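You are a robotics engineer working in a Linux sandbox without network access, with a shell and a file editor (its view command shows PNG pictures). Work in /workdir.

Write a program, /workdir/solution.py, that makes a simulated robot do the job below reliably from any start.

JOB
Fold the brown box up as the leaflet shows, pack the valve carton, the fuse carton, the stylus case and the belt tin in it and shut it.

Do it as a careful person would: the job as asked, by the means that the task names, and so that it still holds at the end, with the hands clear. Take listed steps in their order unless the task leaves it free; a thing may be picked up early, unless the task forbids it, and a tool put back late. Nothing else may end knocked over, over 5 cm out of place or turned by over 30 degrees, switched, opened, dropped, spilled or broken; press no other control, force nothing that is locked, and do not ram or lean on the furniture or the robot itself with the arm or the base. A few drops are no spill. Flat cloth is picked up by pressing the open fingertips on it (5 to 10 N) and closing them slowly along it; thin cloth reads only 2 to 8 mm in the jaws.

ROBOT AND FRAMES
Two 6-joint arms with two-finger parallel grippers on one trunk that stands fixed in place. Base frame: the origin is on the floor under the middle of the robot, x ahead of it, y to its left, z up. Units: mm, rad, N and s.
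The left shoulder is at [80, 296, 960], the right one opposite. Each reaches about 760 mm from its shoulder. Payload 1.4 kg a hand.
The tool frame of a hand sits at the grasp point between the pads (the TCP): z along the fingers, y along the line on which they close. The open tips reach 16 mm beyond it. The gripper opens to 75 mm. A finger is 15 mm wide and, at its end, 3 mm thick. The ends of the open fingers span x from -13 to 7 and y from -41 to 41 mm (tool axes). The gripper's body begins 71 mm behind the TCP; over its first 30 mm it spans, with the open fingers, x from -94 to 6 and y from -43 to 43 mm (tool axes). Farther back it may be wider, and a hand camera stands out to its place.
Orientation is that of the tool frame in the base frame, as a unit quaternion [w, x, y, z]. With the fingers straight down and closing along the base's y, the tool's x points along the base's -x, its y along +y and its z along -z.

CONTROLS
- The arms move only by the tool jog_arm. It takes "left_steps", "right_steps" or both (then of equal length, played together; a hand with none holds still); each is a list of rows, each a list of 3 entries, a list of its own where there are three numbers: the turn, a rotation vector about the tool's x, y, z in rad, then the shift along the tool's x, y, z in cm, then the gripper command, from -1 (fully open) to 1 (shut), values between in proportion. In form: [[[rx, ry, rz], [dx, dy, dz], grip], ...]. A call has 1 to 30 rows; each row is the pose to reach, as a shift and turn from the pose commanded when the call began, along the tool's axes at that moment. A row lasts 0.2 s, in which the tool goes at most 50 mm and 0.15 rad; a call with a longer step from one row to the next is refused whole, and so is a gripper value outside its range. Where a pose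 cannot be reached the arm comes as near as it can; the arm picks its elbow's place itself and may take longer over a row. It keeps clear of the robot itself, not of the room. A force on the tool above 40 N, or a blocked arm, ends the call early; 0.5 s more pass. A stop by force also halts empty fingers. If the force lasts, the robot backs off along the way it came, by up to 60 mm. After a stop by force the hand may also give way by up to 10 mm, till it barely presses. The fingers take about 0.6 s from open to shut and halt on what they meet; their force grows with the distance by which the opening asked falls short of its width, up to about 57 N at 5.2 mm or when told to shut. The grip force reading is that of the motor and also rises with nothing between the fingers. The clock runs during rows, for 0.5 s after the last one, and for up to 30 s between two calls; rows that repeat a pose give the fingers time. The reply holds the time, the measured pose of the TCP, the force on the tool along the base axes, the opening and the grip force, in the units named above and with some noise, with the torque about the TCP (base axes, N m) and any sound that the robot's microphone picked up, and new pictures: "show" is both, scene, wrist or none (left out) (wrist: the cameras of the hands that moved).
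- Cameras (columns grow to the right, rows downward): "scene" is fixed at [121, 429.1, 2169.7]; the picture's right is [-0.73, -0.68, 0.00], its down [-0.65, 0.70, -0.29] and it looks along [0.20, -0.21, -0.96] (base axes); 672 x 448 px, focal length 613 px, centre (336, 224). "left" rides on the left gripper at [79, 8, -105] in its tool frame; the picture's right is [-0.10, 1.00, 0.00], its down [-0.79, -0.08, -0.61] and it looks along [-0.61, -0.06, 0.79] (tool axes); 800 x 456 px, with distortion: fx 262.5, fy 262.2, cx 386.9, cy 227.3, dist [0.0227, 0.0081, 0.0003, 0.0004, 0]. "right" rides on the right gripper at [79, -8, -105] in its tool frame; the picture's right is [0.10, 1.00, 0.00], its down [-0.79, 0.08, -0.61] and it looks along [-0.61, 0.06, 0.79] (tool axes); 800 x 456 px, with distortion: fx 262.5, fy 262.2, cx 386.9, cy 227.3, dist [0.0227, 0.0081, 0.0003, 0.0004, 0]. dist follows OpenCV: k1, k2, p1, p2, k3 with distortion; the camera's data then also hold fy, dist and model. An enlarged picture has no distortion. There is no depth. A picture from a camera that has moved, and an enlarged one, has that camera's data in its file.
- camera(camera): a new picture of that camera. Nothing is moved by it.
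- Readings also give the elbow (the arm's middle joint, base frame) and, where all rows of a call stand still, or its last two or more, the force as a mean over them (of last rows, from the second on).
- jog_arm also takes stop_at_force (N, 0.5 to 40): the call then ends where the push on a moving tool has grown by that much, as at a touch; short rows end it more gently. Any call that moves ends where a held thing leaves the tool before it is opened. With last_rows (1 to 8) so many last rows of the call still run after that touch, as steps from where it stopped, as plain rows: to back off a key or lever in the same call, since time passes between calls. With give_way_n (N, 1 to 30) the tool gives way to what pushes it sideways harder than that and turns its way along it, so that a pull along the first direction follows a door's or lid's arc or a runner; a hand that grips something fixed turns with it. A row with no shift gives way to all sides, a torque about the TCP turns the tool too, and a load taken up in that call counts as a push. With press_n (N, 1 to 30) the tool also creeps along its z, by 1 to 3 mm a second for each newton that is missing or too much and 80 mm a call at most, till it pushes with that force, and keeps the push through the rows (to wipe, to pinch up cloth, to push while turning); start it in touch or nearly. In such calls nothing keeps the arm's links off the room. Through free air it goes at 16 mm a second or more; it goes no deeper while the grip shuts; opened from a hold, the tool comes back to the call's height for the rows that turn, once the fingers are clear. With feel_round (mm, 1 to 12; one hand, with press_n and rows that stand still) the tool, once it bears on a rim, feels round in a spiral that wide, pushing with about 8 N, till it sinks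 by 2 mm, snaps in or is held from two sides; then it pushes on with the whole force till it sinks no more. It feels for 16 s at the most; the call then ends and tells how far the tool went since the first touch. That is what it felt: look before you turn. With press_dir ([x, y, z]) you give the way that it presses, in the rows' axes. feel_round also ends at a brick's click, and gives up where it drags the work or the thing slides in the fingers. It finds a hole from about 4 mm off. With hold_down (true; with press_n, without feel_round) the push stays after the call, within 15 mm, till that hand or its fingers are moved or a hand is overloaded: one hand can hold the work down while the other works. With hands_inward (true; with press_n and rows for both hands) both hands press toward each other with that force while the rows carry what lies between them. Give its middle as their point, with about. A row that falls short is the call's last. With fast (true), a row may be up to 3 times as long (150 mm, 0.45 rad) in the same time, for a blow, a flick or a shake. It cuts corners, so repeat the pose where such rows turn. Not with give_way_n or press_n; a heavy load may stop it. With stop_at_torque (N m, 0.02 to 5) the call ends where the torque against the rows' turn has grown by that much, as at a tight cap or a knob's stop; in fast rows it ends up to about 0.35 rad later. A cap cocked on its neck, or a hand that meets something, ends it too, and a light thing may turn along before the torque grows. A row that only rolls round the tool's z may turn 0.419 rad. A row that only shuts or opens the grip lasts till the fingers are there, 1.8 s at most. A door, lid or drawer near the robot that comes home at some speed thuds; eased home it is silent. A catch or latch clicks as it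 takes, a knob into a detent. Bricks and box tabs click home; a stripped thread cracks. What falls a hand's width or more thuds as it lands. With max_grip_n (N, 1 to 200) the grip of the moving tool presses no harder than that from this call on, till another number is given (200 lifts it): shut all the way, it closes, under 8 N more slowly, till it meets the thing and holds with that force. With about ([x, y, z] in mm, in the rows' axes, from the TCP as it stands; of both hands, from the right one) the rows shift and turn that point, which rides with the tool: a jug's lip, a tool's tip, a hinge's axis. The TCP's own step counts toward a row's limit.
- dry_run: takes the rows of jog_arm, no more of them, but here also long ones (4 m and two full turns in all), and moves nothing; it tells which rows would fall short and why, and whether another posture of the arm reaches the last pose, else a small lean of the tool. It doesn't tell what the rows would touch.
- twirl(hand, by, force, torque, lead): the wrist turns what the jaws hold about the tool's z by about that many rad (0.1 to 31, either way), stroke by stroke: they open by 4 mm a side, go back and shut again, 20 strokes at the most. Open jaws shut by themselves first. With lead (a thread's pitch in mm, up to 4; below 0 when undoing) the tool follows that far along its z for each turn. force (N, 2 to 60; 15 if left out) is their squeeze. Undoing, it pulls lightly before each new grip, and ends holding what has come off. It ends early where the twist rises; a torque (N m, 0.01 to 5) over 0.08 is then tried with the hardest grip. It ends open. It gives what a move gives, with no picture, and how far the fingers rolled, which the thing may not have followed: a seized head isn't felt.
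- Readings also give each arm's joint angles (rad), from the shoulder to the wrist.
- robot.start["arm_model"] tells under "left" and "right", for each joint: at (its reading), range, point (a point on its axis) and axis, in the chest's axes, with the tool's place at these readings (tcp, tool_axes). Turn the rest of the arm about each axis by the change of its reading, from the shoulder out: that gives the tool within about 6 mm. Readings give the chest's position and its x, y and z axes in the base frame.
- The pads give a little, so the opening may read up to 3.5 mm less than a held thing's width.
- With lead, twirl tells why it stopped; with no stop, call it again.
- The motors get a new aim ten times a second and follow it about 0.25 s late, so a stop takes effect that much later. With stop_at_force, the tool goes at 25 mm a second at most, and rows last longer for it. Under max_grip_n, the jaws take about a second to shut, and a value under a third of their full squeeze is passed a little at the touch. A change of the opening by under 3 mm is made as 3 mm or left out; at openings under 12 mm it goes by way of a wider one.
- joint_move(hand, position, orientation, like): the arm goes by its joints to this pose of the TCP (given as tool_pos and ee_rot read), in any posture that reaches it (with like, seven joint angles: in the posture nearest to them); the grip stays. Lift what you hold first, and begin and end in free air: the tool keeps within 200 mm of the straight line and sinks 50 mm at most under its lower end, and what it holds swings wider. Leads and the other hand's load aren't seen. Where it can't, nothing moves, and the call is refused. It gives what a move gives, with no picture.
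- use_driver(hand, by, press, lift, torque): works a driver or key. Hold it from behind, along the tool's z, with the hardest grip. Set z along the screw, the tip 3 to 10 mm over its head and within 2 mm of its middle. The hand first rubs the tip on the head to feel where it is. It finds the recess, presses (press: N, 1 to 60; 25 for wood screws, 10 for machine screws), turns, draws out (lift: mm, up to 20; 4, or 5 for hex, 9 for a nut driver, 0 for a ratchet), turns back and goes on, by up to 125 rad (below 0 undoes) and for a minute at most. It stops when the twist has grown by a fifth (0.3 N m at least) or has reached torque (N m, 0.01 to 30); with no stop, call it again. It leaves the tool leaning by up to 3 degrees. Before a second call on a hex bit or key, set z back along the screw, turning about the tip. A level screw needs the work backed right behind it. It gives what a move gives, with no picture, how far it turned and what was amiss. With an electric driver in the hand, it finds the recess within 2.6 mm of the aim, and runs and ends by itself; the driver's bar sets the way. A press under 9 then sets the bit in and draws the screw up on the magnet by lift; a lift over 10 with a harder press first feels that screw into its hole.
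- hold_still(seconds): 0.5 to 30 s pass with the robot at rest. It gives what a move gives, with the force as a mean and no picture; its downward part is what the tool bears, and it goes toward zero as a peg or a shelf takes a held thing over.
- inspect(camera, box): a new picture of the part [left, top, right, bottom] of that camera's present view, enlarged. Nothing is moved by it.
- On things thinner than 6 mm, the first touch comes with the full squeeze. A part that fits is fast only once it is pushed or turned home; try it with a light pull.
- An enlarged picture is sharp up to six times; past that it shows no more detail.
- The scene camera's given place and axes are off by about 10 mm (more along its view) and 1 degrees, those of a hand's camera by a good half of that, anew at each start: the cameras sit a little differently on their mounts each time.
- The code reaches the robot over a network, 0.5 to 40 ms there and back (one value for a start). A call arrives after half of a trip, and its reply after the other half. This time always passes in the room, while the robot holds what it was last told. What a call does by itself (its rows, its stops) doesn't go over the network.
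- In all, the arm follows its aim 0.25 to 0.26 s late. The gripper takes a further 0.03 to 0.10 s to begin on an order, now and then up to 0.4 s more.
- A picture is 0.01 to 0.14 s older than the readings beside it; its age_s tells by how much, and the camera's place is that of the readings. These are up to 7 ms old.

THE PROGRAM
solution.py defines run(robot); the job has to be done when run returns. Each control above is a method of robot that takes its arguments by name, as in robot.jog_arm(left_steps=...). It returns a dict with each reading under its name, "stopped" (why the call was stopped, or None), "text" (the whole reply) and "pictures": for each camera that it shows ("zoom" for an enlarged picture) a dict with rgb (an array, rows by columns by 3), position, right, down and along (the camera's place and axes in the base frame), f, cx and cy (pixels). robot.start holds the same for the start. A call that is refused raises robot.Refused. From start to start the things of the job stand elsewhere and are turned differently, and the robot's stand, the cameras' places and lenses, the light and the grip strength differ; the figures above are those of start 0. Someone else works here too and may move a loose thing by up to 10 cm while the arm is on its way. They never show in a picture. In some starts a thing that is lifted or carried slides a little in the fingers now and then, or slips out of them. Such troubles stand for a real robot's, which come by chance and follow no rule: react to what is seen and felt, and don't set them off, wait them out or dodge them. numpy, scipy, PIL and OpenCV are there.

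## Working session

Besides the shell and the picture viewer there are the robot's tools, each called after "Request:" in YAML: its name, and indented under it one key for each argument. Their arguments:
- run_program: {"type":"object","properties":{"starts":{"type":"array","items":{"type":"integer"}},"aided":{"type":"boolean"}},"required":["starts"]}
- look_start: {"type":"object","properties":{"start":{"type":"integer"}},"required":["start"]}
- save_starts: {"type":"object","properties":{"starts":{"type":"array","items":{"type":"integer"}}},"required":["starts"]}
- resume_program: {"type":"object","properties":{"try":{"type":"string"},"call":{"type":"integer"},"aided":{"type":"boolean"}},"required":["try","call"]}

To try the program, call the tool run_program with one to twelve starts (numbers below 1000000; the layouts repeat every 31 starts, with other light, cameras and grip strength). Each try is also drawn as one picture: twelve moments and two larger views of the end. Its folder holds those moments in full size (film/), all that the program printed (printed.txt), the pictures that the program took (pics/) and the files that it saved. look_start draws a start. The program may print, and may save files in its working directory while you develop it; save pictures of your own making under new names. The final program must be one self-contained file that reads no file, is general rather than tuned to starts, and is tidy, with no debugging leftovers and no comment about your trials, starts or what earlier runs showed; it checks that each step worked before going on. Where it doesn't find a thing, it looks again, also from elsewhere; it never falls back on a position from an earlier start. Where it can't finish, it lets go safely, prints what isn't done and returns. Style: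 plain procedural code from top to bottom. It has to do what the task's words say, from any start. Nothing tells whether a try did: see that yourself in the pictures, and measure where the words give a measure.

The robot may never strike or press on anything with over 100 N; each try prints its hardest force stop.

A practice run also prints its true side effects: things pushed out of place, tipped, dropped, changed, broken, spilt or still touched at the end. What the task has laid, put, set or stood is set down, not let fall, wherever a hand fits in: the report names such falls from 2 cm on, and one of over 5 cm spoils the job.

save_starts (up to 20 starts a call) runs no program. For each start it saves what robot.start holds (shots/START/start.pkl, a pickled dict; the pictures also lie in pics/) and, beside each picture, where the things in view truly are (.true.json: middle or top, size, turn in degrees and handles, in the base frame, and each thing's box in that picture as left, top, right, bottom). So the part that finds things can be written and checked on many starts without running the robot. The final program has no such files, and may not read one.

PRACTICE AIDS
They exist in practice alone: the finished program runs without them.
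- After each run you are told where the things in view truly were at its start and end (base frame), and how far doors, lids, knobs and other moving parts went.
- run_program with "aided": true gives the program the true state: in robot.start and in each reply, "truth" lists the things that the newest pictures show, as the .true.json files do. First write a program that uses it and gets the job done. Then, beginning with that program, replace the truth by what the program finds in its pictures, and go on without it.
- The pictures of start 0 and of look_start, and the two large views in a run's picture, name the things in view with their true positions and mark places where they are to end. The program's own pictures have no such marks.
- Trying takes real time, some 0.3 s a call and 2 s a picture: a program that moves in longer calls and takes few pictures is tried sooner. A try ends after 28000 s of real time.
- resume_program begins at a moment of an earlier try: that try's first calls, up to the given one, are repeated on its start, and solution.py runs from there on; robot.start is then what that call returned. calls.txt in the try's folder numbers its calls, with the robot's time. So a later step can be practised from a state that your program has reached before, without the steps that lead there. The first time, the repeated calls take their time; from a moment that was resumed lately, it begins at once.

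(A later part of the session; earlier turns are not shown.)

```bash
cd /workdir && cat dev/fw2.py dev/lid.py dev/e17.py dev/e15.py dev/e16.py dev/resume.py
```

```text
def ev(D): return np.array([0,-cos(D),sin(D)])
def nv(D): return np.array([0,sin(D),cos(D)])
def wallpt(x,phi,wt,iw,s): return np.array([x,-69,1.4])+48*ev(phi)+7*ev(phi+wt)+s*ev(phi+wt+iw)
def lin(n,*pairs): return zip(*[np.linspace(a,b,n+1)[1:] for a,b in pairs])
def look(c='left'): call('camera',camera=c);print('    ',state())
def about(R,p): return pose(R,np.asarray(p,float)-R@p)
def sidegrip(th,y=30,r=20,slant=26,sx=-1):
    return about(ry(-sx*(th-90)),[96.5*sx,0,1.4])@tool([96.5*sx,y,1.4+r],90,slant,90)
def rhand(c,lam,g,sg=1,beta=10):
    R=tool(O,180,lam,90)[:3,:3]@ry(-beta);return pose(R,c-sg*g/2*R[:,1])
def rtip(c,lam,g,F=O,ask=None,sg=1,**k): return W(rhand(c,lam,g,sg),g if ask is None else ask,F,[0,sg*g/2,0],**k)
def follow(h,steps,F,top,extra=lambda:{},tag=''):
    """steps: (pose, gap, contact in tool axes, push direction); the push grows till the fingertip keeps up"""
    for T,g,at,n in steps:
        for k in range(4):
            play(**{h:[W(T,g,F*n,at,n=2)]},**extra())
            lag=(ap(T,at)-ap(tipnow(h),at))@n;Jv=jac(h,S.q[h],ap(S.B@T,at))[:3].T@(S.B[:3,:3]@n)
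            print(f'   {tag} F{F:.1f} lag{lag:.0f} e{ap(tipnow(h),at)-ap(T,at)}',state())
            F=float(np.clip(F+.7*lag*1000/(Jv@(Jv/KP)),0,top))
            if lag<5 or F>=top:break
    return F
def frontwall(x=5):
    T=sidegrip(80);travel('left',up(T,45),36);play('side',left=[W(T,v=12),W(T),W(T,0),W(T,n=3)])
    P=lambda y,z:np.array([x,y,z]);out=lambda c,l,F=O,g=75,**k:rtip(c,l,g,F,sg=-1,**k)
    unhold('right',inv(S.B)@S.aim['right'][0]);travel('right',rhand(P(-200,25),-50,75,-1),75)
    L=lambda N,Fy=0,**k:W(sidegrip(92),f=np.array([0,-Fy,-N]),**k)
    tilt=about(rx(-5),[0,285,0]);play('tilt',left=[W(tilt@sidegrip(68),n=5),W(tilt@sidegrip(68),n=2)],right=[out(P(-195,7),-50,n=5)])
    play('under',right=[out(P(-125,6),-50,v=8),out(P(-103,6),-50,2*Z,v=8)])
    play('down',left=[L(0,n=5),L(18,3,n=4)],right=[out(P(-103,6),-50,5*Z,n=7)])
    wall=lambda a,r:np.array([x,-69,1.4])+r*ev(a)-1.4*nv(a)
    top=lambda a,b,c,s:wallpt(x,a,b,c,s)-1.4*nv(a+b+c)
    step=lambda c,l,g,sg,n:(rhand(c,l,g,sg),g,[0,sg*g/2,0],n)
    follow('right',[step(wall(a,35),-46,75,-1,nv(a)) for a in range(20,91,10)],6,14,tag='FW')
    play('back',right=[out(wall(a,35),-46,F*nv(a)) for a,F in lin(5,(90,45),(7,0))]+[out(P(-125,15),-46,v=10),out(P(-190,25),-48,v=15),rtip(P(-175,36),-50,10,v=15,n=3),rtip(top(30,0,0,22),-50,10,v=8)])
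    F=follow('right',[step(top(a,b,b,s),l,g,1,nv(a+2*b)) for a,b,l,g,s in lin(6,(32,90),(0,6),(-50,-40),(10,50),(22,28))],1,8,tag='up')
    F=follow('right',[step(top(90,b,12,28),l,50,1,nv(102+b)) for b,l in lin(9,(0,90),(-40,-15))],4,14,tag='WT')
    call('camera',camera='right')
    F=follow('right',[step(top(90,90,c,30),-15,g,1,nv(180+c*.6)) for c,g in lin(4,(12,52),(48,32))],F,16,tag='IW')
    call('camera',camera='right')
    mid=lambda g,z,l,D,ask:W(rhand(np.array([x,-70.4+g/2,z]),l,0),ask,np.array([0,1,-D]))
    play('squeeze',right=[mid(g,z,l,7,g-2) for g,z,l in lin(4,(30,14),(22,18),(-14,-3))]+[mid(10,18,0,4,0)]*4,show='wrist')
    play('open',right=[W(rhand(np.array([x,-65.5,18]),0,0),25,n=3),W(rhand(np.array([x,-65.5,80]),0,0),v=15)],show='wrist')
    play('off',left=[L(0,n=2),W(sidegrip(88),30,n=3),W(up(sidegrip(88),60),v=15)],show='both')
def el(D): return np.array([0,cos(D),sin(D)])
def nl(D): return np.array([0,-sin(D),cos(D)])
def lidpt(x,bw,lid,s): return np.array([x,69,1.4])+48*el(bw)+s*el(bw+lid)-1.4*nl(bw+lid)
def lhand(c,lam,g,beta=15): return rhand(c,lam,g,1,beta)
def ltip(c,lam,g,F=O,**k): return W(lhand(c,lam,g),g,F,[0,g/2,0],**k)
def lidup(x=-40):
    T=rhand(np.array([0,-65.5,30]),0,0,beta=18);travel('right',up(T,38),40,z=60);play('grip',right=[W(T,v=12),W(T),W(T,0),W(T,n=3)])
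    P=lambda y,z:np.array([x,y,z]);travel('left',lhand(P(285,30),45,75),75)
    tilt=about(rx(7),[0,-70,0]);play('tilt',right=[W(tilt@T,n=5),W(tilt@T,n=2)],left=[ltip(P(280,8),45,75,n=5)])
    play('under',left=[ltip(P(226,8),45,75,v=8)]);play('down',right=[W(T,n=5),W(T,f=-10*Z,n=3)])
    step=lambda c,l,g,n:(lhand(c,l,g),g,[0,g/2,0],n)
    follow('left',[step(lidpt(x,a,b,108),l,75,nl(a+b)) for a,b,l in list(lin(9,(0,90),(5,10),(45,35)))+list(lin(2,(90,90),(10,22),(35,35)))],1.5,5,tag='BW')
    play('back',left=[ltip(lidpt(x,a,b,108),l,75) for a,b,l in lin(8,(90,40),(22,0),(35,45))])
    play('let',right=[W(T,n=2),W(T,30,n=3),W(up(T,40),v=15)])
    T=rhand(np.array([10,-64,51]),-40,0,beta=5);play('hold',right=[W(up(T,15),0,n=6),W(T,n=4),W(T,f=-12*Z,n=4)])
    follow('left',[step(lidpt(x,a,b,108),l,75,nl(a+b)) for a,b,l in list(lin(5,(45,90),(5,22),(45,35)))+list(lin(3,(90,90),(22,46),(35,35)))],1,5,tag='LID')
    play(left=[ltip(lidpt(x,90,46,105),35,0,2*nl(136),n=5)]);call('camera',camera='right')
    follow('left',[step(lidpt(x,a,b,105),l,0,nl(a+b)) for a,b,l in lin(4,(90,80),(46,88),(35,28))],2,8,tag='in');call('camera',camera='right')
    play('away',right=[W(T,n=2),W(T@pose(np.eye(3),[0,0,-35]),v=8)],show='wrist')
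    follow('left',[step(lidpt(x,a,b,105),28,0,nl(a+b)) for a,b in lin(3,(80,90),(88,92))],3,12,tag='shut')
    play('press',left=[ltip(lidpt(x,90,90,105),28,0,np.array([0,-4,-18]),n=8)],show='both')
    play('off',left=[ltip(lidpt(x,90,90,105),28,0,n=5),ltip(lidpt(x,90,90,105)+[0,0,110],28,0,v=12)],show='both')
def run(robot):
    resume(robot);resetbox()
    try: lidup()
    finally: save()
def run(robot):
    resume(robot);x=5
    P=lambda y,z:np.array([x,y,z]);top=lambda a,b,c,s:wallpt(x,a,b,c,s)-1.4*nv(a+b+c)
    step=lambda c,l,g,sg,n:(rhand(c,l,g,sg),g,[0,sg*g/2,0],n)
    L=lambda N,Fy=0,**k:W(sidegrip(92),f=np.array([0,-Fy,-N]),**k)
    try:
        F=follow('right',[step(top(90,95,c,28),-15,50,1,nv(185+c*.5)) for c in (15,25,35)],4,12,tag='IW')
        c=top(90,95,35,28)
        play('narrow',right=[rtip(c,l,g,F*nv(200)) for l,g in lin(4,(-15,-5),(50,37))])
        F=follow('right',[step(P(-34,z),-5,37,1,-Z) for z in (24,18,12,6,3)],F,16,tag='plunge')
        call('camera',camera='right')
        mid=lambda g,z,l,D,ask:W(rhand(np.array([x,-70.4+g/2,z]),l,0),ask,np.array([0,0,-D]))
        play('squeeze',right=[mid(g,4,-3,0,0) for g in (37,30,20,10,10,10,10)],show='wrist')
        play('open',right=[W(rhand(np.array([x,-65.5,10]),0,0),25,n=3),W(rhand(np.array([x,-65.5,80]),0,0),v=15)],show='wrist')
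        play('off',left=[L(0,n=2),W(sidegrip(88),30,n=3),W(up(sidegrip(88),60),v=15)],show='both')
    finally: save()
def run(robot):
    resume(robot);resetbox()
    try:
        T=rhand(np.array([5,-64.5,51]),-10,0)
        play(right=[W(up(T,20),0,n=4),W(T,n=4)]);play('press',right=[W(T,f=-22*Z,n=8),W(T,f=-22*Z,n=2)],show='wrist');play('up',right=[W(T,n=4),W(up(T,35))],show='wrist')
        travel('right',tool([120,-380,150],180));resetbox()
        fold(Flap('LW',[-92.2,195],180,41,270),Bp(322,155,-22),N=20,tilts=(18,30))
        fold(Flap('RW',[92.2,195],0,41,270),None,None,lam=14,tilts=(20,36),N=18)
        fold(Flap('FL',[-10,246],90,39.6,180),None,Bp(385,150,-19),lam=25,tilts=(18,30),N=20)
    finally: save()
def resume(robot):
    begin(robot);S.n0=202
    for k,v in pickle.loads(b'\x80\x04\x95\xad\x18\x00\x00\x00\x00\x00\x00}\x94(\x8c\x01B\x94\x8c\x16numpy._core.multiarray\x94\x8c\x0c_reconstruct\x94\x93\x94\x8c\x05numpy\x94\x8c\x07ndarray\x94\x93\x94K\x00\x85\x94C\x01b\x94\x87\x94R\x94(K\x01K\x04K\x04\x86\x94h\x05\x8c\x05dtype\x94\x93\x94\x8c\x02f8\x94\x89\x88\x87\x94R\x94(K\x03\x8c\x01<\x94NNNJ\xff\xff\xff\xffJ\xff\xff\xff\xffK\x00t\x94b\x89C\x80\xcb\xb4\xfe+\xb0A\xee?\xdc\xcd\x00\xd0\x1b\xd6\xd4?\x00\x00\x00\x00\x00\x00\x00\x00\x00\x00\x00\x00\x00\x10x@\xdc\xcd\x00\xd0\x1b\xd6\xd4\xbf\xcb\xb4\xfe+\xb0A\xee?\x00\x00\x00\x00\x00\x00\x00\x00\x00\x00\x00\x00\x00\xc0b@\x00\x00\x00\x00\x00\x00\x00\x00\x00\x00\x00\x00\x00\x00\x00\x00\x00\x00\x00\x00\x00\x00\xf0?\x00\x00\x00\x00\x00 \x87@\x00\x00\x00\x00\x00\x00\x00\x00\x00\x00\x00\x00\x00\x00\x00\x00\x00\x00\x00\x00\x00\x00\x00\x00\x00\x00\x00\x00\x00\x00\xf0?\x94t\x94b\x8c\x03cmd\x94}\x94(\x8c\x04left\x94h\x04h\x07K\x00\x85\x94h\t\x87\x94R\x94(K\x01K\x04K\x04\x86\x94h\x11\x89C\x80~\t\xcda\xba\x81\xed\xbf\xaa\xc2\x1f\xca\xce\xc1\xd8?\xde\xa4\xd5\xed\xa5\x81\x86\xbf`\xe6\xa9\xfe\xfd2}@MW\x88\x8d\xa2\xae\xd8?I\x92\xe2j\x8fQ\xed?j\x11\xd2\xc7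,\xd9\xbb\xbf\x8c\x01c\x06,\x81x@\x8e\x10d\x87\xd4c\xa0\xbfg\xf9\xd4@w\xc3\xba\xbf65[2\xe3\xce\xef\xbf\xda\xba\x93\xf5\x84\x94\x89@\x00\x00\x00\x00\x00\x00\x00\x00\x00\x00\x00\x00\x00\x00\x00\x00\x00\x00\x00\x00\x00\x00\x00\x00\x00\x00\x00\x00\x00\x00\xf0?\x94t\x94b\x8c\x05right\x94h\x04h\x07K\x00\x85\x94h\t\x87\x94R\x94(K\x01K\x04K\x04\x86\x94h\x11\x89C\x80\x8d\x921\xd6\x8b\xc0\xee\xbf\x0e\x00%\xb8\xb2\xab\xd1?\xf2\xaf\xb0\xd6\xcd\x8a\x8f\xbf !_Q\xd6\xe9w@\x14\x1e\xb4\x9a\x05\xa5\xd1?{\x1d\x95S\x02\xc0\xee?\xc4O\xc2\x02\x13\xd5\x98?\xdbO8d\r\xa2m\xc0\xc6\xa1E\xbf\xe9\x02\x96?\xff\x0f\x03#\x13\x84\x93?O\xcd\x15s\x9e\xfc\xef\xbf\x82\x1e\x9c\x84\xa7x\x8c@\x00\x00\x00\x00\x00\x00\x00\x00\x00\x00\x00\x00\x00\x00\x00\x00\x00\x00\x00\x00\x00\x00\x00\x00\x00\x00\x00\x00\x00\x00\xf0?\x94t\x94bu\x8c\x03aim\x94}\x94(h\x18(h\x04h\x07K\x00\x85\x94h\t\x87\x94R\x94(K\x01K\x04K\x04\x86\x94h\x11\x89C\x80\xcb\xb4\xfe+\xb0A\xee\xbf\x95\x07\x00\x8d2\xa2\xd4?\xadR\xdc_\xea2\xa7\xbf8_\x8f\xb2/\xa3|@\xdc\xcd\x00\xd0\x1b\xd6\xd4?\x98\xf1:\xc3N\xf6\xed?\xd9\xac\x89<\xf7\xd7\xc0\xbf\x87J\x11\x13\xd2\x94x@\xe9\x0f\xaau\xa8y}<\x19\x9e\x8d\x96l\xd0\xc1\xbfz\x940\xa9F\xb0\xef\xbf\x02\t\xda\xe7\x97\xeb\x88@\x00\x00\x00\x00\x00\x00\x00\x00\x00\x00\x00\x00\x00\x00\x00\x00\x00\x00\x00\x00\x00\x00\x00\x00\x00\x00\x00\x00\x00\x00\xf0?\x94t\x94bK\x1eh\x04h\x07K\x00\x85\x94h\t\x87\x94R\x94(K\x01K\x03\x85\x94h\x11\x89C\x18\x00\x00\x00\x00\x00\x00\x00\x00\x00\x00\x00\x00\x00\x00\x00\x00\x00\x00\x00\x00\x00\x00\x00\x00\x94t\x94bh\x04h\x07K\x00\x85\x94h\t\x87\x94R\x94(K\x01K\x03\x85\x94h\x11\x89C\x18\x00\x00\x00\x00\x00\x00\x00\x00\x00\x00\x00\x00\x00\x00\x00\x00\x00\x00\x00\x00\x00\x00\x00\x00\x94t\x94bt\x94h\x1f(h\x04h\x07K\x00\x85\x94h\t\x87\x94R\x94(K\x01K\x04K\x04\x86\x94h\x11\x89C\x80/V\xab\xed\x8bO\xee\xbf@?OY\xec\x84\xd4?\x00\x00\x00\x00\x00\x00\x00\x00\xba\xbf\x8f\x16Q\x1dx@@?OY\xec\x84\xd4?/V\xab\xed\x8bO\xee?\x00\x00\x00\x00\x00\x00\x00\x00\xf3\x19\xecLn\x10m\xc0\x00\x00\x00\x00\x00\x00\x00\x00\x00\x00\x00\x00\x00\x00\x00\x00\x00\x00\x00\x00\x00\x00\xf0\xbf\x00\x00\x00\x00\x00\xd0\x8b@\x00\x00\x00\x00\x00\x00\x00\x00\x00\x00\x00\x00\x00\x00\x00\x00\x00\x00\x00\x00\x00\x00\x00\x00\x00\x00\x00\x00\x00\x00\xf0?\x94t\x94bK\x00h\x04h\x07K\x00\x85\x94h\t\x87\x94R\x94(K\x01K\x03\x85\x94h\x11\x89C\x18\x00\x00\x00\x00\x00\x00\x00\x00\x00\x00\x00\x00\x00\x00\x00\x00\x00\x00\x00\x00\x00\x00\x00\x00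\x94t\x94bh6t\x94u\x8c\x01q\x94}\x94(h\x18h\x04h\x07K\x00\x85\x94h\t\x87\x94R\x94(K\x01K\x06\x85\x94h\x11\x89C0\x8c\x8b1\xb1\xdf\xea\xcc\xbf\x16J\xa2X\xe1[\xec?N\xc2\x9d\xcbW\xa3\xf3?\x9eK\xf7\x12\xb2\xa2\xf1?B\\\xb0\x9f\x1f=\xf7?\xdc\\e\x9fU\xfb\xe1\xbf\x94t\x94bh\x1fh\x04h\x07K\x00\x85\x94h\t\x87\x94R\x94(K\x01K\x06\x85\x94h\x11\x89C0\xe7\xcf\xd2"ez\xc2?\x06u\xc9\x9f\x1aF\xda?s\xe3\x1a#\xda\xf8\xf9?{\x19{\xdd\x95\xb9\xf1?\x18-DT\xfb!\xf9?\x81\\ \x1f\x8d \xde?\x94t\x94bu\x8c\x03lag\x94}\x94(h\x18h\x04h\x07K\x00\x85\x94h\t\x87\x94R\x94(K\x01K\x06\x85\x94h\x0e\x8c\x02f8\x94\x89\x88\x87\x94R\x94(K\x03h\x12NNNJ\xff\xff\xff\xffJ\xff\xff\xff\xffK\x00t\x94b\x89C0w\x89\xc9\xc2Tre\xbf\x0eZM\xaav\x06~\xbf\x0eZM\xaav\x06~\xbf\x0eZM\xaav\x06~?\xee\x12\x87\\J\xfco\xbf\'R\xe3P|to\xbf\x94t\x94bh\x1fh\x04h\x07K\x00\x85\x94h\t\x87\x94R\x94(K\x01K\x06\x85\x94h^\x89C0w\x87\xc9\xc2Tre\xbf\xa8XM\xaav\x06~\xbftTM\xaav\x06~?AIM\xaav\x06~?w\x89\xc9\xc2Tru\xbf\xc1M\xe3P|to\xbf\x94t\x94bu\x8c\x05scene\x94}\x94(\x8c\x08position\x94h\x04h\x07K\x00\x85\x94h\t\x87\x94R\x94(K\x01K\x03\x85\x94h^\x89C\x18fffff\x96g@\x9a\x99\x99\x99\x99\x195\xc0fffff\x0c\x9d@\x94t\x94b\x8c\x05right\x94h\x04h\x07K\x00\x85\x94h\t\x87\x94R\x94(K\x01K\x03\x85\x94h^\x89C\x18+\x18\x95\xd4\th\xd6\xbf\xef8EGr\xf9\xed\xbf\x00\x00\x00\x00\x00\x00\x00\x00\x94t\x94b\x8c\x04down\x94h\x04h\x07K\x00\x85\x94h\t\x87\x94R\x94(K\x01K\x03\x85\x94h^\x89C\x18-!\x1f\xf4lV\xed\xbft\xb5\x15\xfb\xcb\xee\xd5?N\xd1\x91\\\xfeC\xca\xbf\x94t\x94b\x8c\x05along\x94h\x04h\x07K\x00\x85\x94h\t\x87\x94R\x94(K\x01K\x03\x85\x94h^\x89C\x18\x0bF%u\x02\x9a\xc8?\x1aQ\xda\x1b|a\xb2\xbf\xe1\x0b\x93\xa9\x82Q\xef\xbf\x94t\x94b\x8c\x01f\x94G@\x82\xdc\xcc\xcc\xcc\xcc\xcd\x8c\x02cx\x94G@u\x00\x00\x00\x00\x00\x00\x8c\x02cy\x94G@l\x00\x00\x00\x00\x00\x00\x8c\x05age_s\x94G?\xa0bM\xd2\xf1\xa9\xfc\x8c\x03rgb\x94h\x04h\x07K\x00\x85\x94h\t\x87\x94R\x94(K\x01M\xc0\x01M\xa0\x02K\x00\x87\x94h\x0e\x8c\x02f8\x94\x89\x88\x87\x94R\x94(K\x03h\x12NNNJ\xff\xff\xff\xffJ\xff\xff\xff\xffK\x00t\x94b\x89C\x00\x94t\x94bu\x8c\x05truth\x94}\x94(\x8c\tbrown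 box\x94}\x94(\x8c\x04name\x94\x8c\tbrown box\x94\x8c\x06centre\x94]\x94(G@wp\x00\x00\x00\x00\x00G@b\xc0\x00\x00\x00\x00\x00G@\x870\x00\x00\x00\x00\x00e\x8c\x04size\x94]\x94(G@h \x00\x00\x00\x00\x00G@a@\x00\x00\x00\x00\x00G@\x08\x00\x00\x00\x00\x00\x00e\x8c\x03yaw\x94G\xc04\x00\x00\x00\x00\x00\x00\x8c\x04tilt\x94K\x00\x8c\nfoot_top_z\x94]\x94(G@\x87 \x00\x00\x00\x00\x00G@\x878\x00\x00\x00\x00\x00eu\x8c\x0cvalve carton\x94}\x94(h\x99\x8c\x0cvalve carton\x94h\x9b]\x94(G@r\xe0\x00\x00\x00\x00\x00G\xc0]@\x00\x00\x00\x00\x00G@\x87\xd0\x00\x00\x00\x00\x00eh\x9d]\x94(G@Q\x00\x00\x00\x00\x00\x00G@8\x00\x00\x00\x00\x00\x00G@8\x00\x00\x00\x00\x00\x00eh\x9fG\xc0U\x00\x00\x00\x00\x00\x00h\xa0K\x00h\xa1]\x94(G@\x87p\x00\x00\x00\x00\x00G@\x880\x00\x00\x00\x00\x00eu\x8c\x10brown box inside\x94}\x94(h\x99\x8c\x10brown box inside\x94\x8c\x03top\x94]\x94(G@w\x80\x00\x00\x00\x00\x00G@c\x00\x00\x00\x00\x00\x00G@\x878\x00\x00\x00\x00\x00eh\x9d]\x94(G@d\xc0\x00\x00\x00\x00\x00G@Y@\x00\x00\x00\x00\x00eh\x9fG\xc04\x00\x00\x00\x00\x00\x00u\x8c\x0bfuse carton\x94}\x94(h\x99\x8c\x0bfuse carton\x94h\x9b]\x94(G@w0\x00\x00\x00\x00\x00G\xc0a\xc0\x00\x00\x00\x00\x00G@\x87\xd0\x00\x00\x00\x00\x00eh\x9d]\x94(G@Q\x00\x00\x00\x00\x00\x00G@8\x00\x00\x00\x00\x00\x00G@8\x00\x00\x00\x00\x00\x00eh\x9fG\xc0X\xc0\x00\x00\x00\x00\x00h\xa0K\x00h\xa1]\x94(G@\x87p\x00\x00\x00\x00\x00G@\x880\x00\x00\x00\x00\x00eu\x8c\x0bstylus case\x94}\x94(h\x99\x8c\x0bstylus case\x94h\x9b]\x94(G@{\xa0\x00\x00\x00\x00\x00G\xc0Z\xc0\x00\x00\x00\x00\x00G@\x87\xc0\x00\x00\x00\x00\x00eh\x9d]\x94(G@E\x00\x00\x00\x00\x00\x00G@>\x00\x00\x00\x00\x00\x00G@4\x00\x00\x00\x00\x00\x00eh\x9fG\xc0S\x80\x00\x00\x00\x00\x00h\xa0K\x00h\xa1]\x94(G@\x87p\x00\x00\x00\x00\x00G@\x88\x10\x00\x00\x00\x00\x00eu\x8c\x08belt tin\x94}\x94(h\x99\x8c\x08belt tin\x94h\x9b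]\x94(G@\x80 \x00\x00\x00\x00\x00G\xc0a \x00\x00\x00\x00\x00G@\x87\xb8\x00\x00\x00\x00\x00eh\x9d]\x94(G@G\x80\x00\x00\x00\x00\x00G@G\x80\x00\x00\x00\x00\x00G@3\x00\x00\x00\x00\x00\x00eh\x9fG\xc0V\x80\x00\x00\x00\x00\x00h\xa0K\x00h\xa1]\x94(G@\x87p\x00\x00\x00\x00\x00G@\x88\x08\x00\x00\x00\x00\x00eu\x8c\x13brown box left side\x94}\x94(h\x99\x8c\x13brown box left side\x94h\x9b]\x94(G@q\xd0\x00\x00\x00\x00\x00G@f\xe0\x00\x00\x00\x00\x00G@\x87\xf0\x00\x00\x00\x00\x00e\x8c\x05moves\x94\x8c\x05turns\x94\x8c\x04axis\x94]\x94(G?\xd5\xc2\x8f\\(\xf5\xc3G?\xee\x14z\xe1G\xae\x14G\x00\x00\x00\x00\x00\x00\x00\x00e\x8c\x05pivot\x94]\x94(G@q\xc0\x00\x00\x00\x00\x00G@f\xe0\x00\x00\x00\x00\x00G@\x870\x00\x00\x00\x00\x00e\x8c\x03now\x94G@V\xb9\x99\x99\x99\x99\x9a\x8c\tshut_open\x94]\x94(G@V\x80\x00\x00\x00\x00\x00G\x00\x00\x00\x00\x00\x00\x00\x00eu\x8c\x18brown box left front ear\x94}\x94(\x8c\x04name\x94\x8c\x18brown box left front ear\x94\x8c\x06centre\x94]\x94(G@n\x00\x00\x00\x00\x00\x00G@^@\x00\x00\x00\x00\x00G@\x87\xe8\x00\x00\x00\x00\x00e\x8c\x07handles\x94]\x94]\x94(G@pP\x00\x00\x00\x00\x00G@\\\x00\x00\x00\x00\x00\x00G@\x87\x98\x00\x00\x00\x00\x00ea\x8c\x05moves\x94\x8c\x05turns\x94\x8c\x04axis\x94]\x94(G?\x94z\xe1G\xae\x14{G\xbf\x84z\xe1G\xae\x14{G?\xf0\x00\x00\x00\x00\x00\x00e\x8c\x05pivot\x94]\x94(G@j\xa0\x00\x00\x00\x00\x00G@`\x80\x00\x00\x00\x00\x00G@\x87\xf0\x00\x00\x00\x00\x00e\x8c\x03now\x94G@Vffffff\x8c\tshut_open\x94]\x94(G@V\x80\x00\x00\x00\x00\x00G\x00\x00\x00\x00\x00\x00\x00\x00eu\x8c\x17brown box left back ear\x94}\x94(h\x99\x8c\x17brown box left back ear\x94h\x9b]\x94(G@t\xe0\x00\x00\x00\x00\x00G@n \x00\x00\x00\x00\x00G@\x87\xe8\x00\x00\x00\x00\x00e\x8c\x07handles\x94]\x94]\x94(G@v \x00\x00\x00\x00\x00G@m\xe0\x00\x00\x00\x00\x00G@\x87\x98\x00\x00\x00\x00\x00eah\xc5\x8c\x05turns\x94h\xc7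]\x94(G\xbf\x84z\xe1G\xae\x14{G?\x84z\xe1G\xae\x14{G\xbf\xf0\x00\x00\x00\x00\x00\x00eh\xc9]\x94(G@s0\x00\x00\x00\x00\x00G@n\xa0\x00\x00\x00\x00\x00G@\x87\xf0\x00\x00\x00\x00\x00eh\xcbG@Sl\xcc\xcc\xcc\xcc\xcdh\xcc]\x94(G@V\x80\x00\x00\x00\x00\x00G\x00\x00\x00\x00\x00\x00\x00\x00eu\x8c\x14brown box front wall\x94}\x94(\x8c\x04name\x94\x8c\x14brown box front wall\x94\x8c\x06centre\x94]\x94(G@w@\x00\x00\x00\x00\x00G@X\x80\x00\x00\x00\x00\x00G@\x87\xf0\x00\x00\x00\x00\x00e\x8c\x05moves\x94\x8c\x05turns\x94\x8c\x04axis\x94]\x94(G\xbf\xeeffffffG?\xd5\x1e\xb8Q\xeb\x85\x1fG\x00\x00\x00\x00\x00\x00\x00\x00e\x8c\x05pivot\x94]\x94(G@w@\x00\x00\x00\x00\x00G@X\xc0\x00\x00\x00\x00\x00G@\x87(\x00\x00\x00\x00\x00e\x8c\x03now\x94G@VY\x99\x99\x99\x99\x9a\x8c\tshut_open\x94]\x94(G@V\x80\x00\x00\x00\x00\x00G\x00\x00\x00\x00\x00\x00\x00\x00eu\x8c\x12brown box wall top\x94}\x94(h\xed\x8c\x12brown box wall top\x94h\xef]\x94(G@wP\x00\x00\x00\x00\x00G@Y\x80\x00\x00\x00\x00\x00G@\x88\xb0\x00\x00\x00\x00\x00eh\xf1\x8c\x05turns\x94h\xf3]\x94(G\xbf\xeeffffffG?\xd5\x1e\xb8Q\xeb\x85\x1fG\x00\x00\x00\x00\x00\x00\x00\x00eh\xf5]\x94(G@w@\x00\x00\x00\x00\x00G@X\x80\x00\x00\x00\x00\x00G@\x88\xa8\x00\x00\x00\x00\x00eh\xf7G@T\xe6fffffh\xf8]\x94(G@V\x80\x00\x00\x00\x00\x00G\x00\x00\x00\x00\x00\x00\x00\x00eu\x8c\x13brown box back wall\x94}\x94(h\x99\x8c\x13brown box back wall\x94h\x9b]\x94(G@yp\x00\x00\x00\x00\x00G@m\xc0\x00\x00\x00\x00\x00G@\x870\x00\x00\x00\x00\x00eh\xc5\x8c\x05turns\x94h\xc7]\x94(G?\xee\x14z\xe1G\xae\x14G\xbf\xd5\xc2\x8f\\(\xf5\xc3G\x00\x00\x00\x00\x00\x00\x00\x00eh\xc9]\x94(G@x\xf0\x00\x00\x00\x00\x00G@j\xe0\x00\x00\x00\x00\x00G@\x870\x00\x00\x00\x00\x00eh\xcbG\x80\x00\x00\x00\x00\x00\x00\x00h\xcc]\x94(G@V\x80\x00\x00\x00\x00\x00G\x00\x00\x00\x00\x00\x00\x00\x00eu\x8c\x14brown box inner wall\x94}\x94(h\xed\x8c\x14brown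 box inner wall\x94h\xef]\x94(G@w`\x00\x00\x00\x00\x00G@Z@\x00\x00\x00\x00\x00G@\x87\xf8\x00\x00\x00\x00\x00e\x8c\x07handles\x94]\x94]\x94(G@wp\x00\x00\x00\x00\x00G@Z\x80\x00\x00\x00\x00\x00G@\x87x\x00\x00\x00\x00\x00eah\xf1\x8c\x05turns\x94h\xf3]\x94(G\xbf\xeeffffffG?\xd5\x1e\xb8Q\xeb\x85\x1fG\x00\x00\x00\x00\x00\x00\x00\x00eh\xf5]\x94(G@w`\x00\x00\x00\x00\x00G@Z@\x00\x00\x00\x00\x00G@\x88\xb0\x00\x00\x00\x00\x00eh\xf7G@W\xe0\x00\x00\x00\x00\x00h\xf8]\x94(G@V\x80\x00\x00\x00\x00\x00G\x00\x00\x00\x00\x00\x00\x00\x00eu\x8c\x17brown box left lid wing\x94}\x94(\x8c\x04name\x94\x8c\x17brown box left lid wing\x94\x8c\x06centre\x94]\x94(G@u\xf0\x00\x00\x00\x00\x00G@w`\x00\x00\x00\x00\x00G@\x870\x00\x00\x00\x00\x00e\x8c\x07handles\x94]\x94]\x94(G@uP\x00\x00\x00\x00\x00G@xP\x00\x00\x00\x00\x00G@\x870\x00\x00\x00\x00\x00ea\x8c\x05moves\x94\x8c\x05turns\x94\x8c\x04axis\x94]\x94(G?\xd5\x1e\xb8Q\xeb\x85\x1fG?\xeeffffffG\x00\x00\x00\x00\x00\x00\x00\x00e\x8c\x05pivot\x94]\x94(G@v\xf0\x00\x00\x00\x00\x00G@v\xd0\x00\x00\x00\x00\x00G@\x870\x00\x00\x00\x00\x00e\x8c\x03now\x94G?\xf3333333\x8c\tshut_open\x94]\x94(G@V\x80\x00\x00\x00\x00\x00G\x00\x00\x00\x00\x00\x00\x00\x00eu\x8c\tputty tin\x94}\x94(h\x99\x8c\tputty tin\x94h\x9b]\x94(G@\x80@\x00\x00\x00\x00\x00G\xc0wp\x00\x00\x00\x00\x00G@\x87\xa8\x00\x00\x00\x00\x00eh\x9d]\x94(G@D\x00\x00\x00\x00\x00\x00G@D\x00\x00\x00\x00\x00\x00G@A\x00\x00\x00\x00\x00\x00eh\x9fG\xc0Y\x00\x00\x00\x00\x00\x00h\xa0K\x00h\xa1]\x94(G@\x87 \x00\x00\x00\x00\x00G@\x880\x00\x00\x00\x00\x00eu\x8c\rbrown box lid\x94}\x94(h\x99\x8c\rbrown box lid\x94h\x9b]\x94(G@{P\x00\x00\x00\x00\x00G@t\x00\x00\x00\x00\x00\x00G@\x870\x00\x00\x00\x00\x00eh\xc5\x8c\x05turns\x94h\xc7]\x94(G?\xee\x14z\xe1G\xae\x14G\xbf\xd5\xc2\x8f\\(\xf5\xc3G\x00\x00\x00\x00\x00\x00\x00\x00eh\xc9]\x94(G@y\xf0\x00\x00\x00\x00\x00G@p@\x00\x00\x00\x00\x00G@\x870\x00\x00\x00\x00\x00eh\xcbG\x80\x00\x00\x00\x00\x00\x00\x00h\xcc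]\x94(G@V\x80\x00\x00\x00\x00\x00G\x00\x00\x00\x00\x00\x00\x00\x00eu\x8c\x14brown box right side\x94}\x94(h\x99\x8c\x14brown box right side\x94h\x9b]\x94(G@} \x00\x00\x00\x00\x00G@]@\x00\x00\x00\x00\x00G@\x87\xf0\x00\x00\x00\x00\x00eh\xc5\x8c\x05turns\x94h\xc7]\x94(G\xbf\xd5\xc2\x8f\\(\xf5\xc3G\xbf\xee\x14z\xe1G\xae\x14G\x00\x00\x00\x00\x00\x00\x00\x00eh\xc9]\x94(G@} \x00\x00\x00\x00\x00G@]@\x00\x00\x00\x00\x00G@\x870\x00\x00\x00\x00\x00eh\xcbG@V9\x99\x99\x99\x99\x9ah\xcc]\x94(G@V\x80\x00\x00\x00\x00\x00G\x00\x00\x00\x00\x00\x00\x00\x00eu\x8c\x18brown box right back ear\x94}\x94(h\x99\x8c\x18brown box right back ear\x94h\x9b]\x94(G@} \x00\x00\x00\x00\x00G@h \x00\x00\x00\x00\x00G@\x87\xf0\x00\x00\x00\x00\x00eh\xe4]\x94]\x94(G@|\x10\x00\x00\x00\x00\x00G@i\x80\x00\x00\x00\x00\x00G@\x87\xd0\x00\x00\x00\x00\x00eah\xc5\x8c\x05turns\x94h\xc7]\x94(G?\x94z\xe1G\xae\x14{G\xbf\x84z\xe1G\xae\x14{G?\xf0\x00\x00\x00\x00\x00\x00eh\xc9]\x94(G@~\x90\x00\x00\x00\x00\x00G@f`\x00\x00\x00\x00\x00G@\x87\xf0\x00\x00\x00\x00\x00eh\xcbG@SL\xcc\xcc\xcc\xcc\xcdh\xcc]\x94(G@V\x80\x00\x00\x00\x00\x00G\x00\x00\x00\x00\x00\x00\x00\x00eu\x8c\x19brown box right front ear\x94}\x94(\x8c\x04name\x94\x8c\x19brown box right front ear\x94\x8c\x06centre\x94]\x94(G@w \x00\x00\x00\x00\x00G@P@\x00\x00\x00\x00\x00G@\x87\xf0\x00\x00\x00\x00\x00e\x8c\x07handles\x94]\x94]\x94(G@u\xd0\x00\x00\x00\x00\x00G@R@\x00\x00\x00\x00\x00G@\x87\xd0\x00\x00\x00\x00\x00ea\x8c\x05moves\x94\x8c\x05turns\x94\x8c\x04axis\x94]\x94(G\xbf\x94z\xe1G\xae\x14{G?\x84z\xe1G\xae\x14{G\xbf\xf0\x00\x00\x00\x00\x00\x00e\x8c\x05pivot\x94]\x94(G@x\xe0\x00\x00\x00\x00\x00G@L\x00\x00\x00\x00\x00\x00G@\x87\xf0\x00\x00\x00\x00\x00e\x8c\x03now\x94G@Vffffff\x8c\tshut_open\x94]\x94(G@V\x80\x00\x00\x00\x00\x00G\x00\x00\x00\x00\x00\x00\x00\x00eu\x8c\x18brown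 box right lid wing\x94}\x94(h\x99\x8c\x18brown box right lid wing\x94h\x9b]\x94(G@\x80\x80\x00\x00\x00\x00\x00G@r \x00\x00\x00\x00\x00G@\x87\xb8\x00\x00\x00\x00\x00eh\xe4]\x94]\x94(G@\x80\xb8\x00\x00\x00\x00\x00G@r\xc0\x00\x00\x00\x00\x00G@\x88(\x00\x00\x00\x00\x00eah\xc5\x8c\x05turns\x94h\xc7]\x94(G\xbf\xd5\xc2\x8f\\(\xf5\xc3G\xbf\xee\x14z\xe1G\xae\x14G\x00\x00\x00\x00\x00\x00\x00\x00eh\xc9]\x94(G@\x80`\x00\x00\x00\x00\x00G@r\x10\x00\x00\x00\x00\x00G@\x870\x00\x00\x00\x00\x00eh\xcbG@SS33333h\xcc]\x94(G@V\x80\x00\x00\x00\x00\x00G\x00\x00\x00\x00\x00\x00\x00\x00eu\x8c\x0border board\x94}\x94(h\x99\x8c\x0border board\x94h\x9b]\x94(G@z\x00\x00\x00\x00\x00\x00G\xc0_\xc0\x00\x00\x00\x00\x00G@\x87H\x00\x00\x00\x00\x00eh\x9d]\x94(G@e@\x00\x00\x00\x00\x00G@s`\x00\x00\x00\x00\x00G@$\x00\x00\x00\x00\x00\x00eh\x9fG\xc0V\x80\x00\x00\x00\x00\x00h\xa0K\x00h\xa1]\x94(G@\x87 \x00\x00\x00\x00\x00G@\x87p\x00\x00\x00\x00\x00eu\x8c\x12brown box lid flap\x94}\x94(h\x99\x8c\x12brown box lid flap\x94h\x9b]\x94(G@|\xd0\x00\x00\x00\x00\x00G@x\x00\x00\x00\x00\x00\x00G@\x87\xc8\x00\x00\x00\x00\x00eh\xe4]\x94]\x94(G@|\xe0\x00\x00\x00\x00\x00G@x0\x00\x00\x00\x00\x00G@\x88(\x00\x00\x00\x00\x00eah\xc5\x8c\x05turns\x94h\xc7]\x94(G?\xee\x14z\xe1G\xae\x14G\xbf\xd5\xc2\x8f\\(\xf5\xc3G\x00\x00\x00\x00\x00\x00\x00\x00eh\xc9]\x94(G@|\xb0\x00\x00\x00\x00\x00G@w\xc0\x00\x00\x00\x00\x00G@\x87(\x00\x00\x00\x00\x00eh\xcbG@SS33333h\xcc]\x94(G@V\x80\x00\x00\x00\x00\x00G\x00\x00\x00\x00\x00\x00\x00\x00euuu.').items():setattr(S,k,v)
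    note(robot.start);S.log=[];snap()
```

Request:
resume_program:
  try: "035_start2"
  call: 202
  aided: true

```text
start 2: the program crashed; ended at 466 s after 20 calls; force stops 0; side effects: spares box front is still touched; spares box inner is still touched; picture: runs/036_start2/film.png
truly, at the start (base frame, mm): brown box middle [432.0, 160.0, 741.0], turned 8.0 degrees; valve carton middle [302.0, -117.0, 762.0], turned -84.0 degrees; brown box inside top [432.0, 162.0, 743.0], turned 8.0 degrees; fuse carton middle [371.0, -142.0, 762.0], turned -99.0 degrees; stylus case middle [442.0, -107.0, 760.0], turned -78.0 degrees; belt tin middle [516.0, -137.0, 759.0], turned -90.0 degrees; brown box left side middle [313.0, 143.0, 741.0], turned to 0.0 degrees (shut 90.0, open 0.0); brown box left front ear middle [327.0, 49.0, 741.0], turned to -0.0 degrees (shut 90.0, open 0.0); brown box left back ear middle [300.0, 235.0, 741.0], turned to 0.0 degrees (shut 90.0, open 0.0); brown box front wall middle [446.0, 68.0, 741.0], turned to -0.0 degrees (shut 90.0, open 0.0); brown box wall top middle [449.0, 40.0, 741.0], turned to -0.0 degrees (shut 90.0, open 0.0); brown box back wall middle [419.0, 252.0, 741.0], turned to -0.0 degrees (shut 90.0, open 0.0); brown box inner wall middle [453.0, 14.0, 741.0], turned to -0.0 degrees (shut 90.0, open 0.0); brown box left lid wing middle [298.0, 327.0, 741.0], turned to 0.0 degrees (shut 90.0, open 0.0); putty tin middle [520.0, -375.0, 757.0], turned -100.0 degrees; brown box lid middle [407.0, 339.0, 741.0], turned to -0.0 degrees (shut 90.0, open 0.0)
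truly, at the end (base frame, mm): brown box middle [375.0, 147.0, 742.0], turned -20.0 degrees; valve carton middle [302.0, -117.0, 762.0], turned -84.0 degrees; brown box inside top [376.0, 149.0, 743.0], turned -20.0 degrees; fuse carton middle [371.0, -142.0, 762.0], turned -99.0 degrees; stylus case middle [442.0, -107.0, 760.0], turned -78.0 degrees; belt tin middle [516.0, -137.0, 759.0], turned -90.0 degrees; brown box wall top middle [352.0, 85.0, 790.0], turned to 84.3 degrees (shut 90.0, open 0.0); brown box inner wall middle [354.0, 88.0, 767.0], turned to 96.2 degrees (shut 90.0, open 0.0); brown box front wall middle [351.0, 82.0, 766.0], turned to 89.5 degrees (shut 90.0, open 0.0); brown box left front ear middle [289.0, 108.0, 766.0], turned to 89.6 degrees (shut 90.0, open 0.0); brown box right front ear middle [416.0, 62.0, 766.0], turned to 89.6 degrees (shut 90.0, open 0.0); brown box left side middle [284.0, 180.0, 766.0], turned to 89.3 degrees (shut 90.0, open 0.0); brown box right side middle [466.0, 114.0, 766.0], turned to 89.0 degrees (shut 90.0, open 0.0); brown box left back ear middle [333.0, 238.0, 766.0], turned to 78.4 degrees (shut 90.0, open 0.0); brown box right back ear middle [466.0, 190.0, 767.0], turned to 77.8 degrees (shut 90.0, open 0.0); brown box back wall middle [407.0, 235.0, 743.0], turned to 0.8 degrees (shut 90.0, open 0.0)
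truly, parts that move: brown box left side turns from 90 (shut) to 0 (open) degrees: 0 at the start, 0 to 91.3 on the way, 89.3 at the end; brown box left front ear turns from 90 (shut) to 0 (open) degrees: -0 at the start, -0 to 89.6 on the way, 89.6 at the end; brown box left back ear turns from 90 (shut) to 0 (open) degrees: 0 at the start, 0 to 78.9 on the way, 78.4 at the end; brown box front wall turns from 90 (shut) to 0 (open) degrees: -0 at the start, -0 to 90.5 on the way, 89.5 at the end; brown box wall top turns from 90 (shut) to 0 (open) degrees: -0 at the start, -0 to 84.7 on the way, 84.3 at the end; brown box back wall turns from 90 (shut) to 0 (open) degrees: -0 at the start, -0.7 to 14.8 on the way, 0.8 at the end; brown box inner wall turns from 90 (shut) to 0 (open) degrees: -0 at the start, -0 to 99.8 on the way, 96.2 at the end; brown box left lid wing turns from 90 (shut) to 0 (open) degrees: 0 at the start, 0 to 134.6 on the way, 75.4 at the end
#204 grip R d[-2.  -2.1 -3.1] F[-1 -2  0] g8.9/50  LS91 RS89 RF90 FW90 WT84 IW97 LW76 RW77 FL77 box375,149,742,y-20,t0
#206 tilt R d[-1.7 -5.1 -4. ] F[0 3 0] g8.9/50 L d[-1.2 -0.9 -0. ] F[1 0 1] g74.7/0  LB78 box372,146,749,y-20,t6
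#207 under L d[-2.  -1.3 -1.5] F[ 2  3 -1] g74.7/0 
#208 down R d[-2.  -3.7 -4.2] F[ 1  3 10] g8.9/50  BW5 LID4 box375,147,742,y-20,t0
   BW F1.5 lag-2 e[-1.4 -2.5  0.9]  BW10 LID10
   BW F1.1 lag0 e[-1.6 -1.2 -0.8]  BW15 LID14
   BW F1.2 lag-0 e[-1.5 -2.1 -1.6]  LID24
   BW F1.2 lag2 e[ 0.1  0.9 -2.4]  LS89 LID35
   BW F1.5 lag2 e[ 0.4  1.8 -1.8]  LID49
   BW F1.9 lag0 e[ 0.2 -0.5 -1.5]  LID62
   BW F1.9 lag-3 e[ 0.8 -2.3  1.7]  LID68 FL80
   BW F1.5 lag-5 e[-1.9 -5.2  1.7]  RB78 BW1
   BW F0.7 lag7 e[-4.3  6.7  3.5] 
   BW F2.0 lag7 e[-4.3  6.4  3.6] 
   BW F3.2 lag6 e[-4.9  5.5  3.8] 
   BW F4.3 lag5 e[-4.3  4.3  4.1] 
   BW F5.0 lag12 e[-2.4 10.9  6.2] 
   left hand out of reach, approached as far as the arm can row 1 (row 1: the arm would meet the other arm; short by 5.0 mm and 0.0 rad)
Traceback (most recent call last):
  File "solution.py", line 277, in run
    try: lidup()
         ~~~~~^^
  File "solution.py", line 260, in lidup
    follow('left',[step(lidpt(x,a,b,108),l,75,nl(a+b)) for a,b,l in list(lin(9,(0,90),(5,10),(45,35)))+list(lin(2,(90,90),(10,22),(35,35)))],1.5,5,tag='BW')
    ~~~~~~^^^^^^^^^^^^^^^^^^^^^^^^^^^^^^^^^^^^^^^^^^^^^^^^^^^^^^^^^^^^^^^^^^^^^^^^^^^^^^^^^^^^^^^^^^^^^^^^^^^^^^^^^^^^^^^^^^^^^^^^^^^^^^^^^^^^^^^^^^^^^^^^^^
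  File "solution.py", line 221, in follow
    play(**{h:[W(T,g,F*n,at,n=2)]},**extra())
    ~~~~^^^^^^^^^^^^^^^^^^^^^^^^^^^^^^^^^^^^^
  File "solution.py", line 98, in play
    if any('out of reach' in kk for kk in r):raise RuntimeError('short')
                                             ^^^^^^^^^^^^^^^^^^^^^^^^^^^
RuntimeError: short
```

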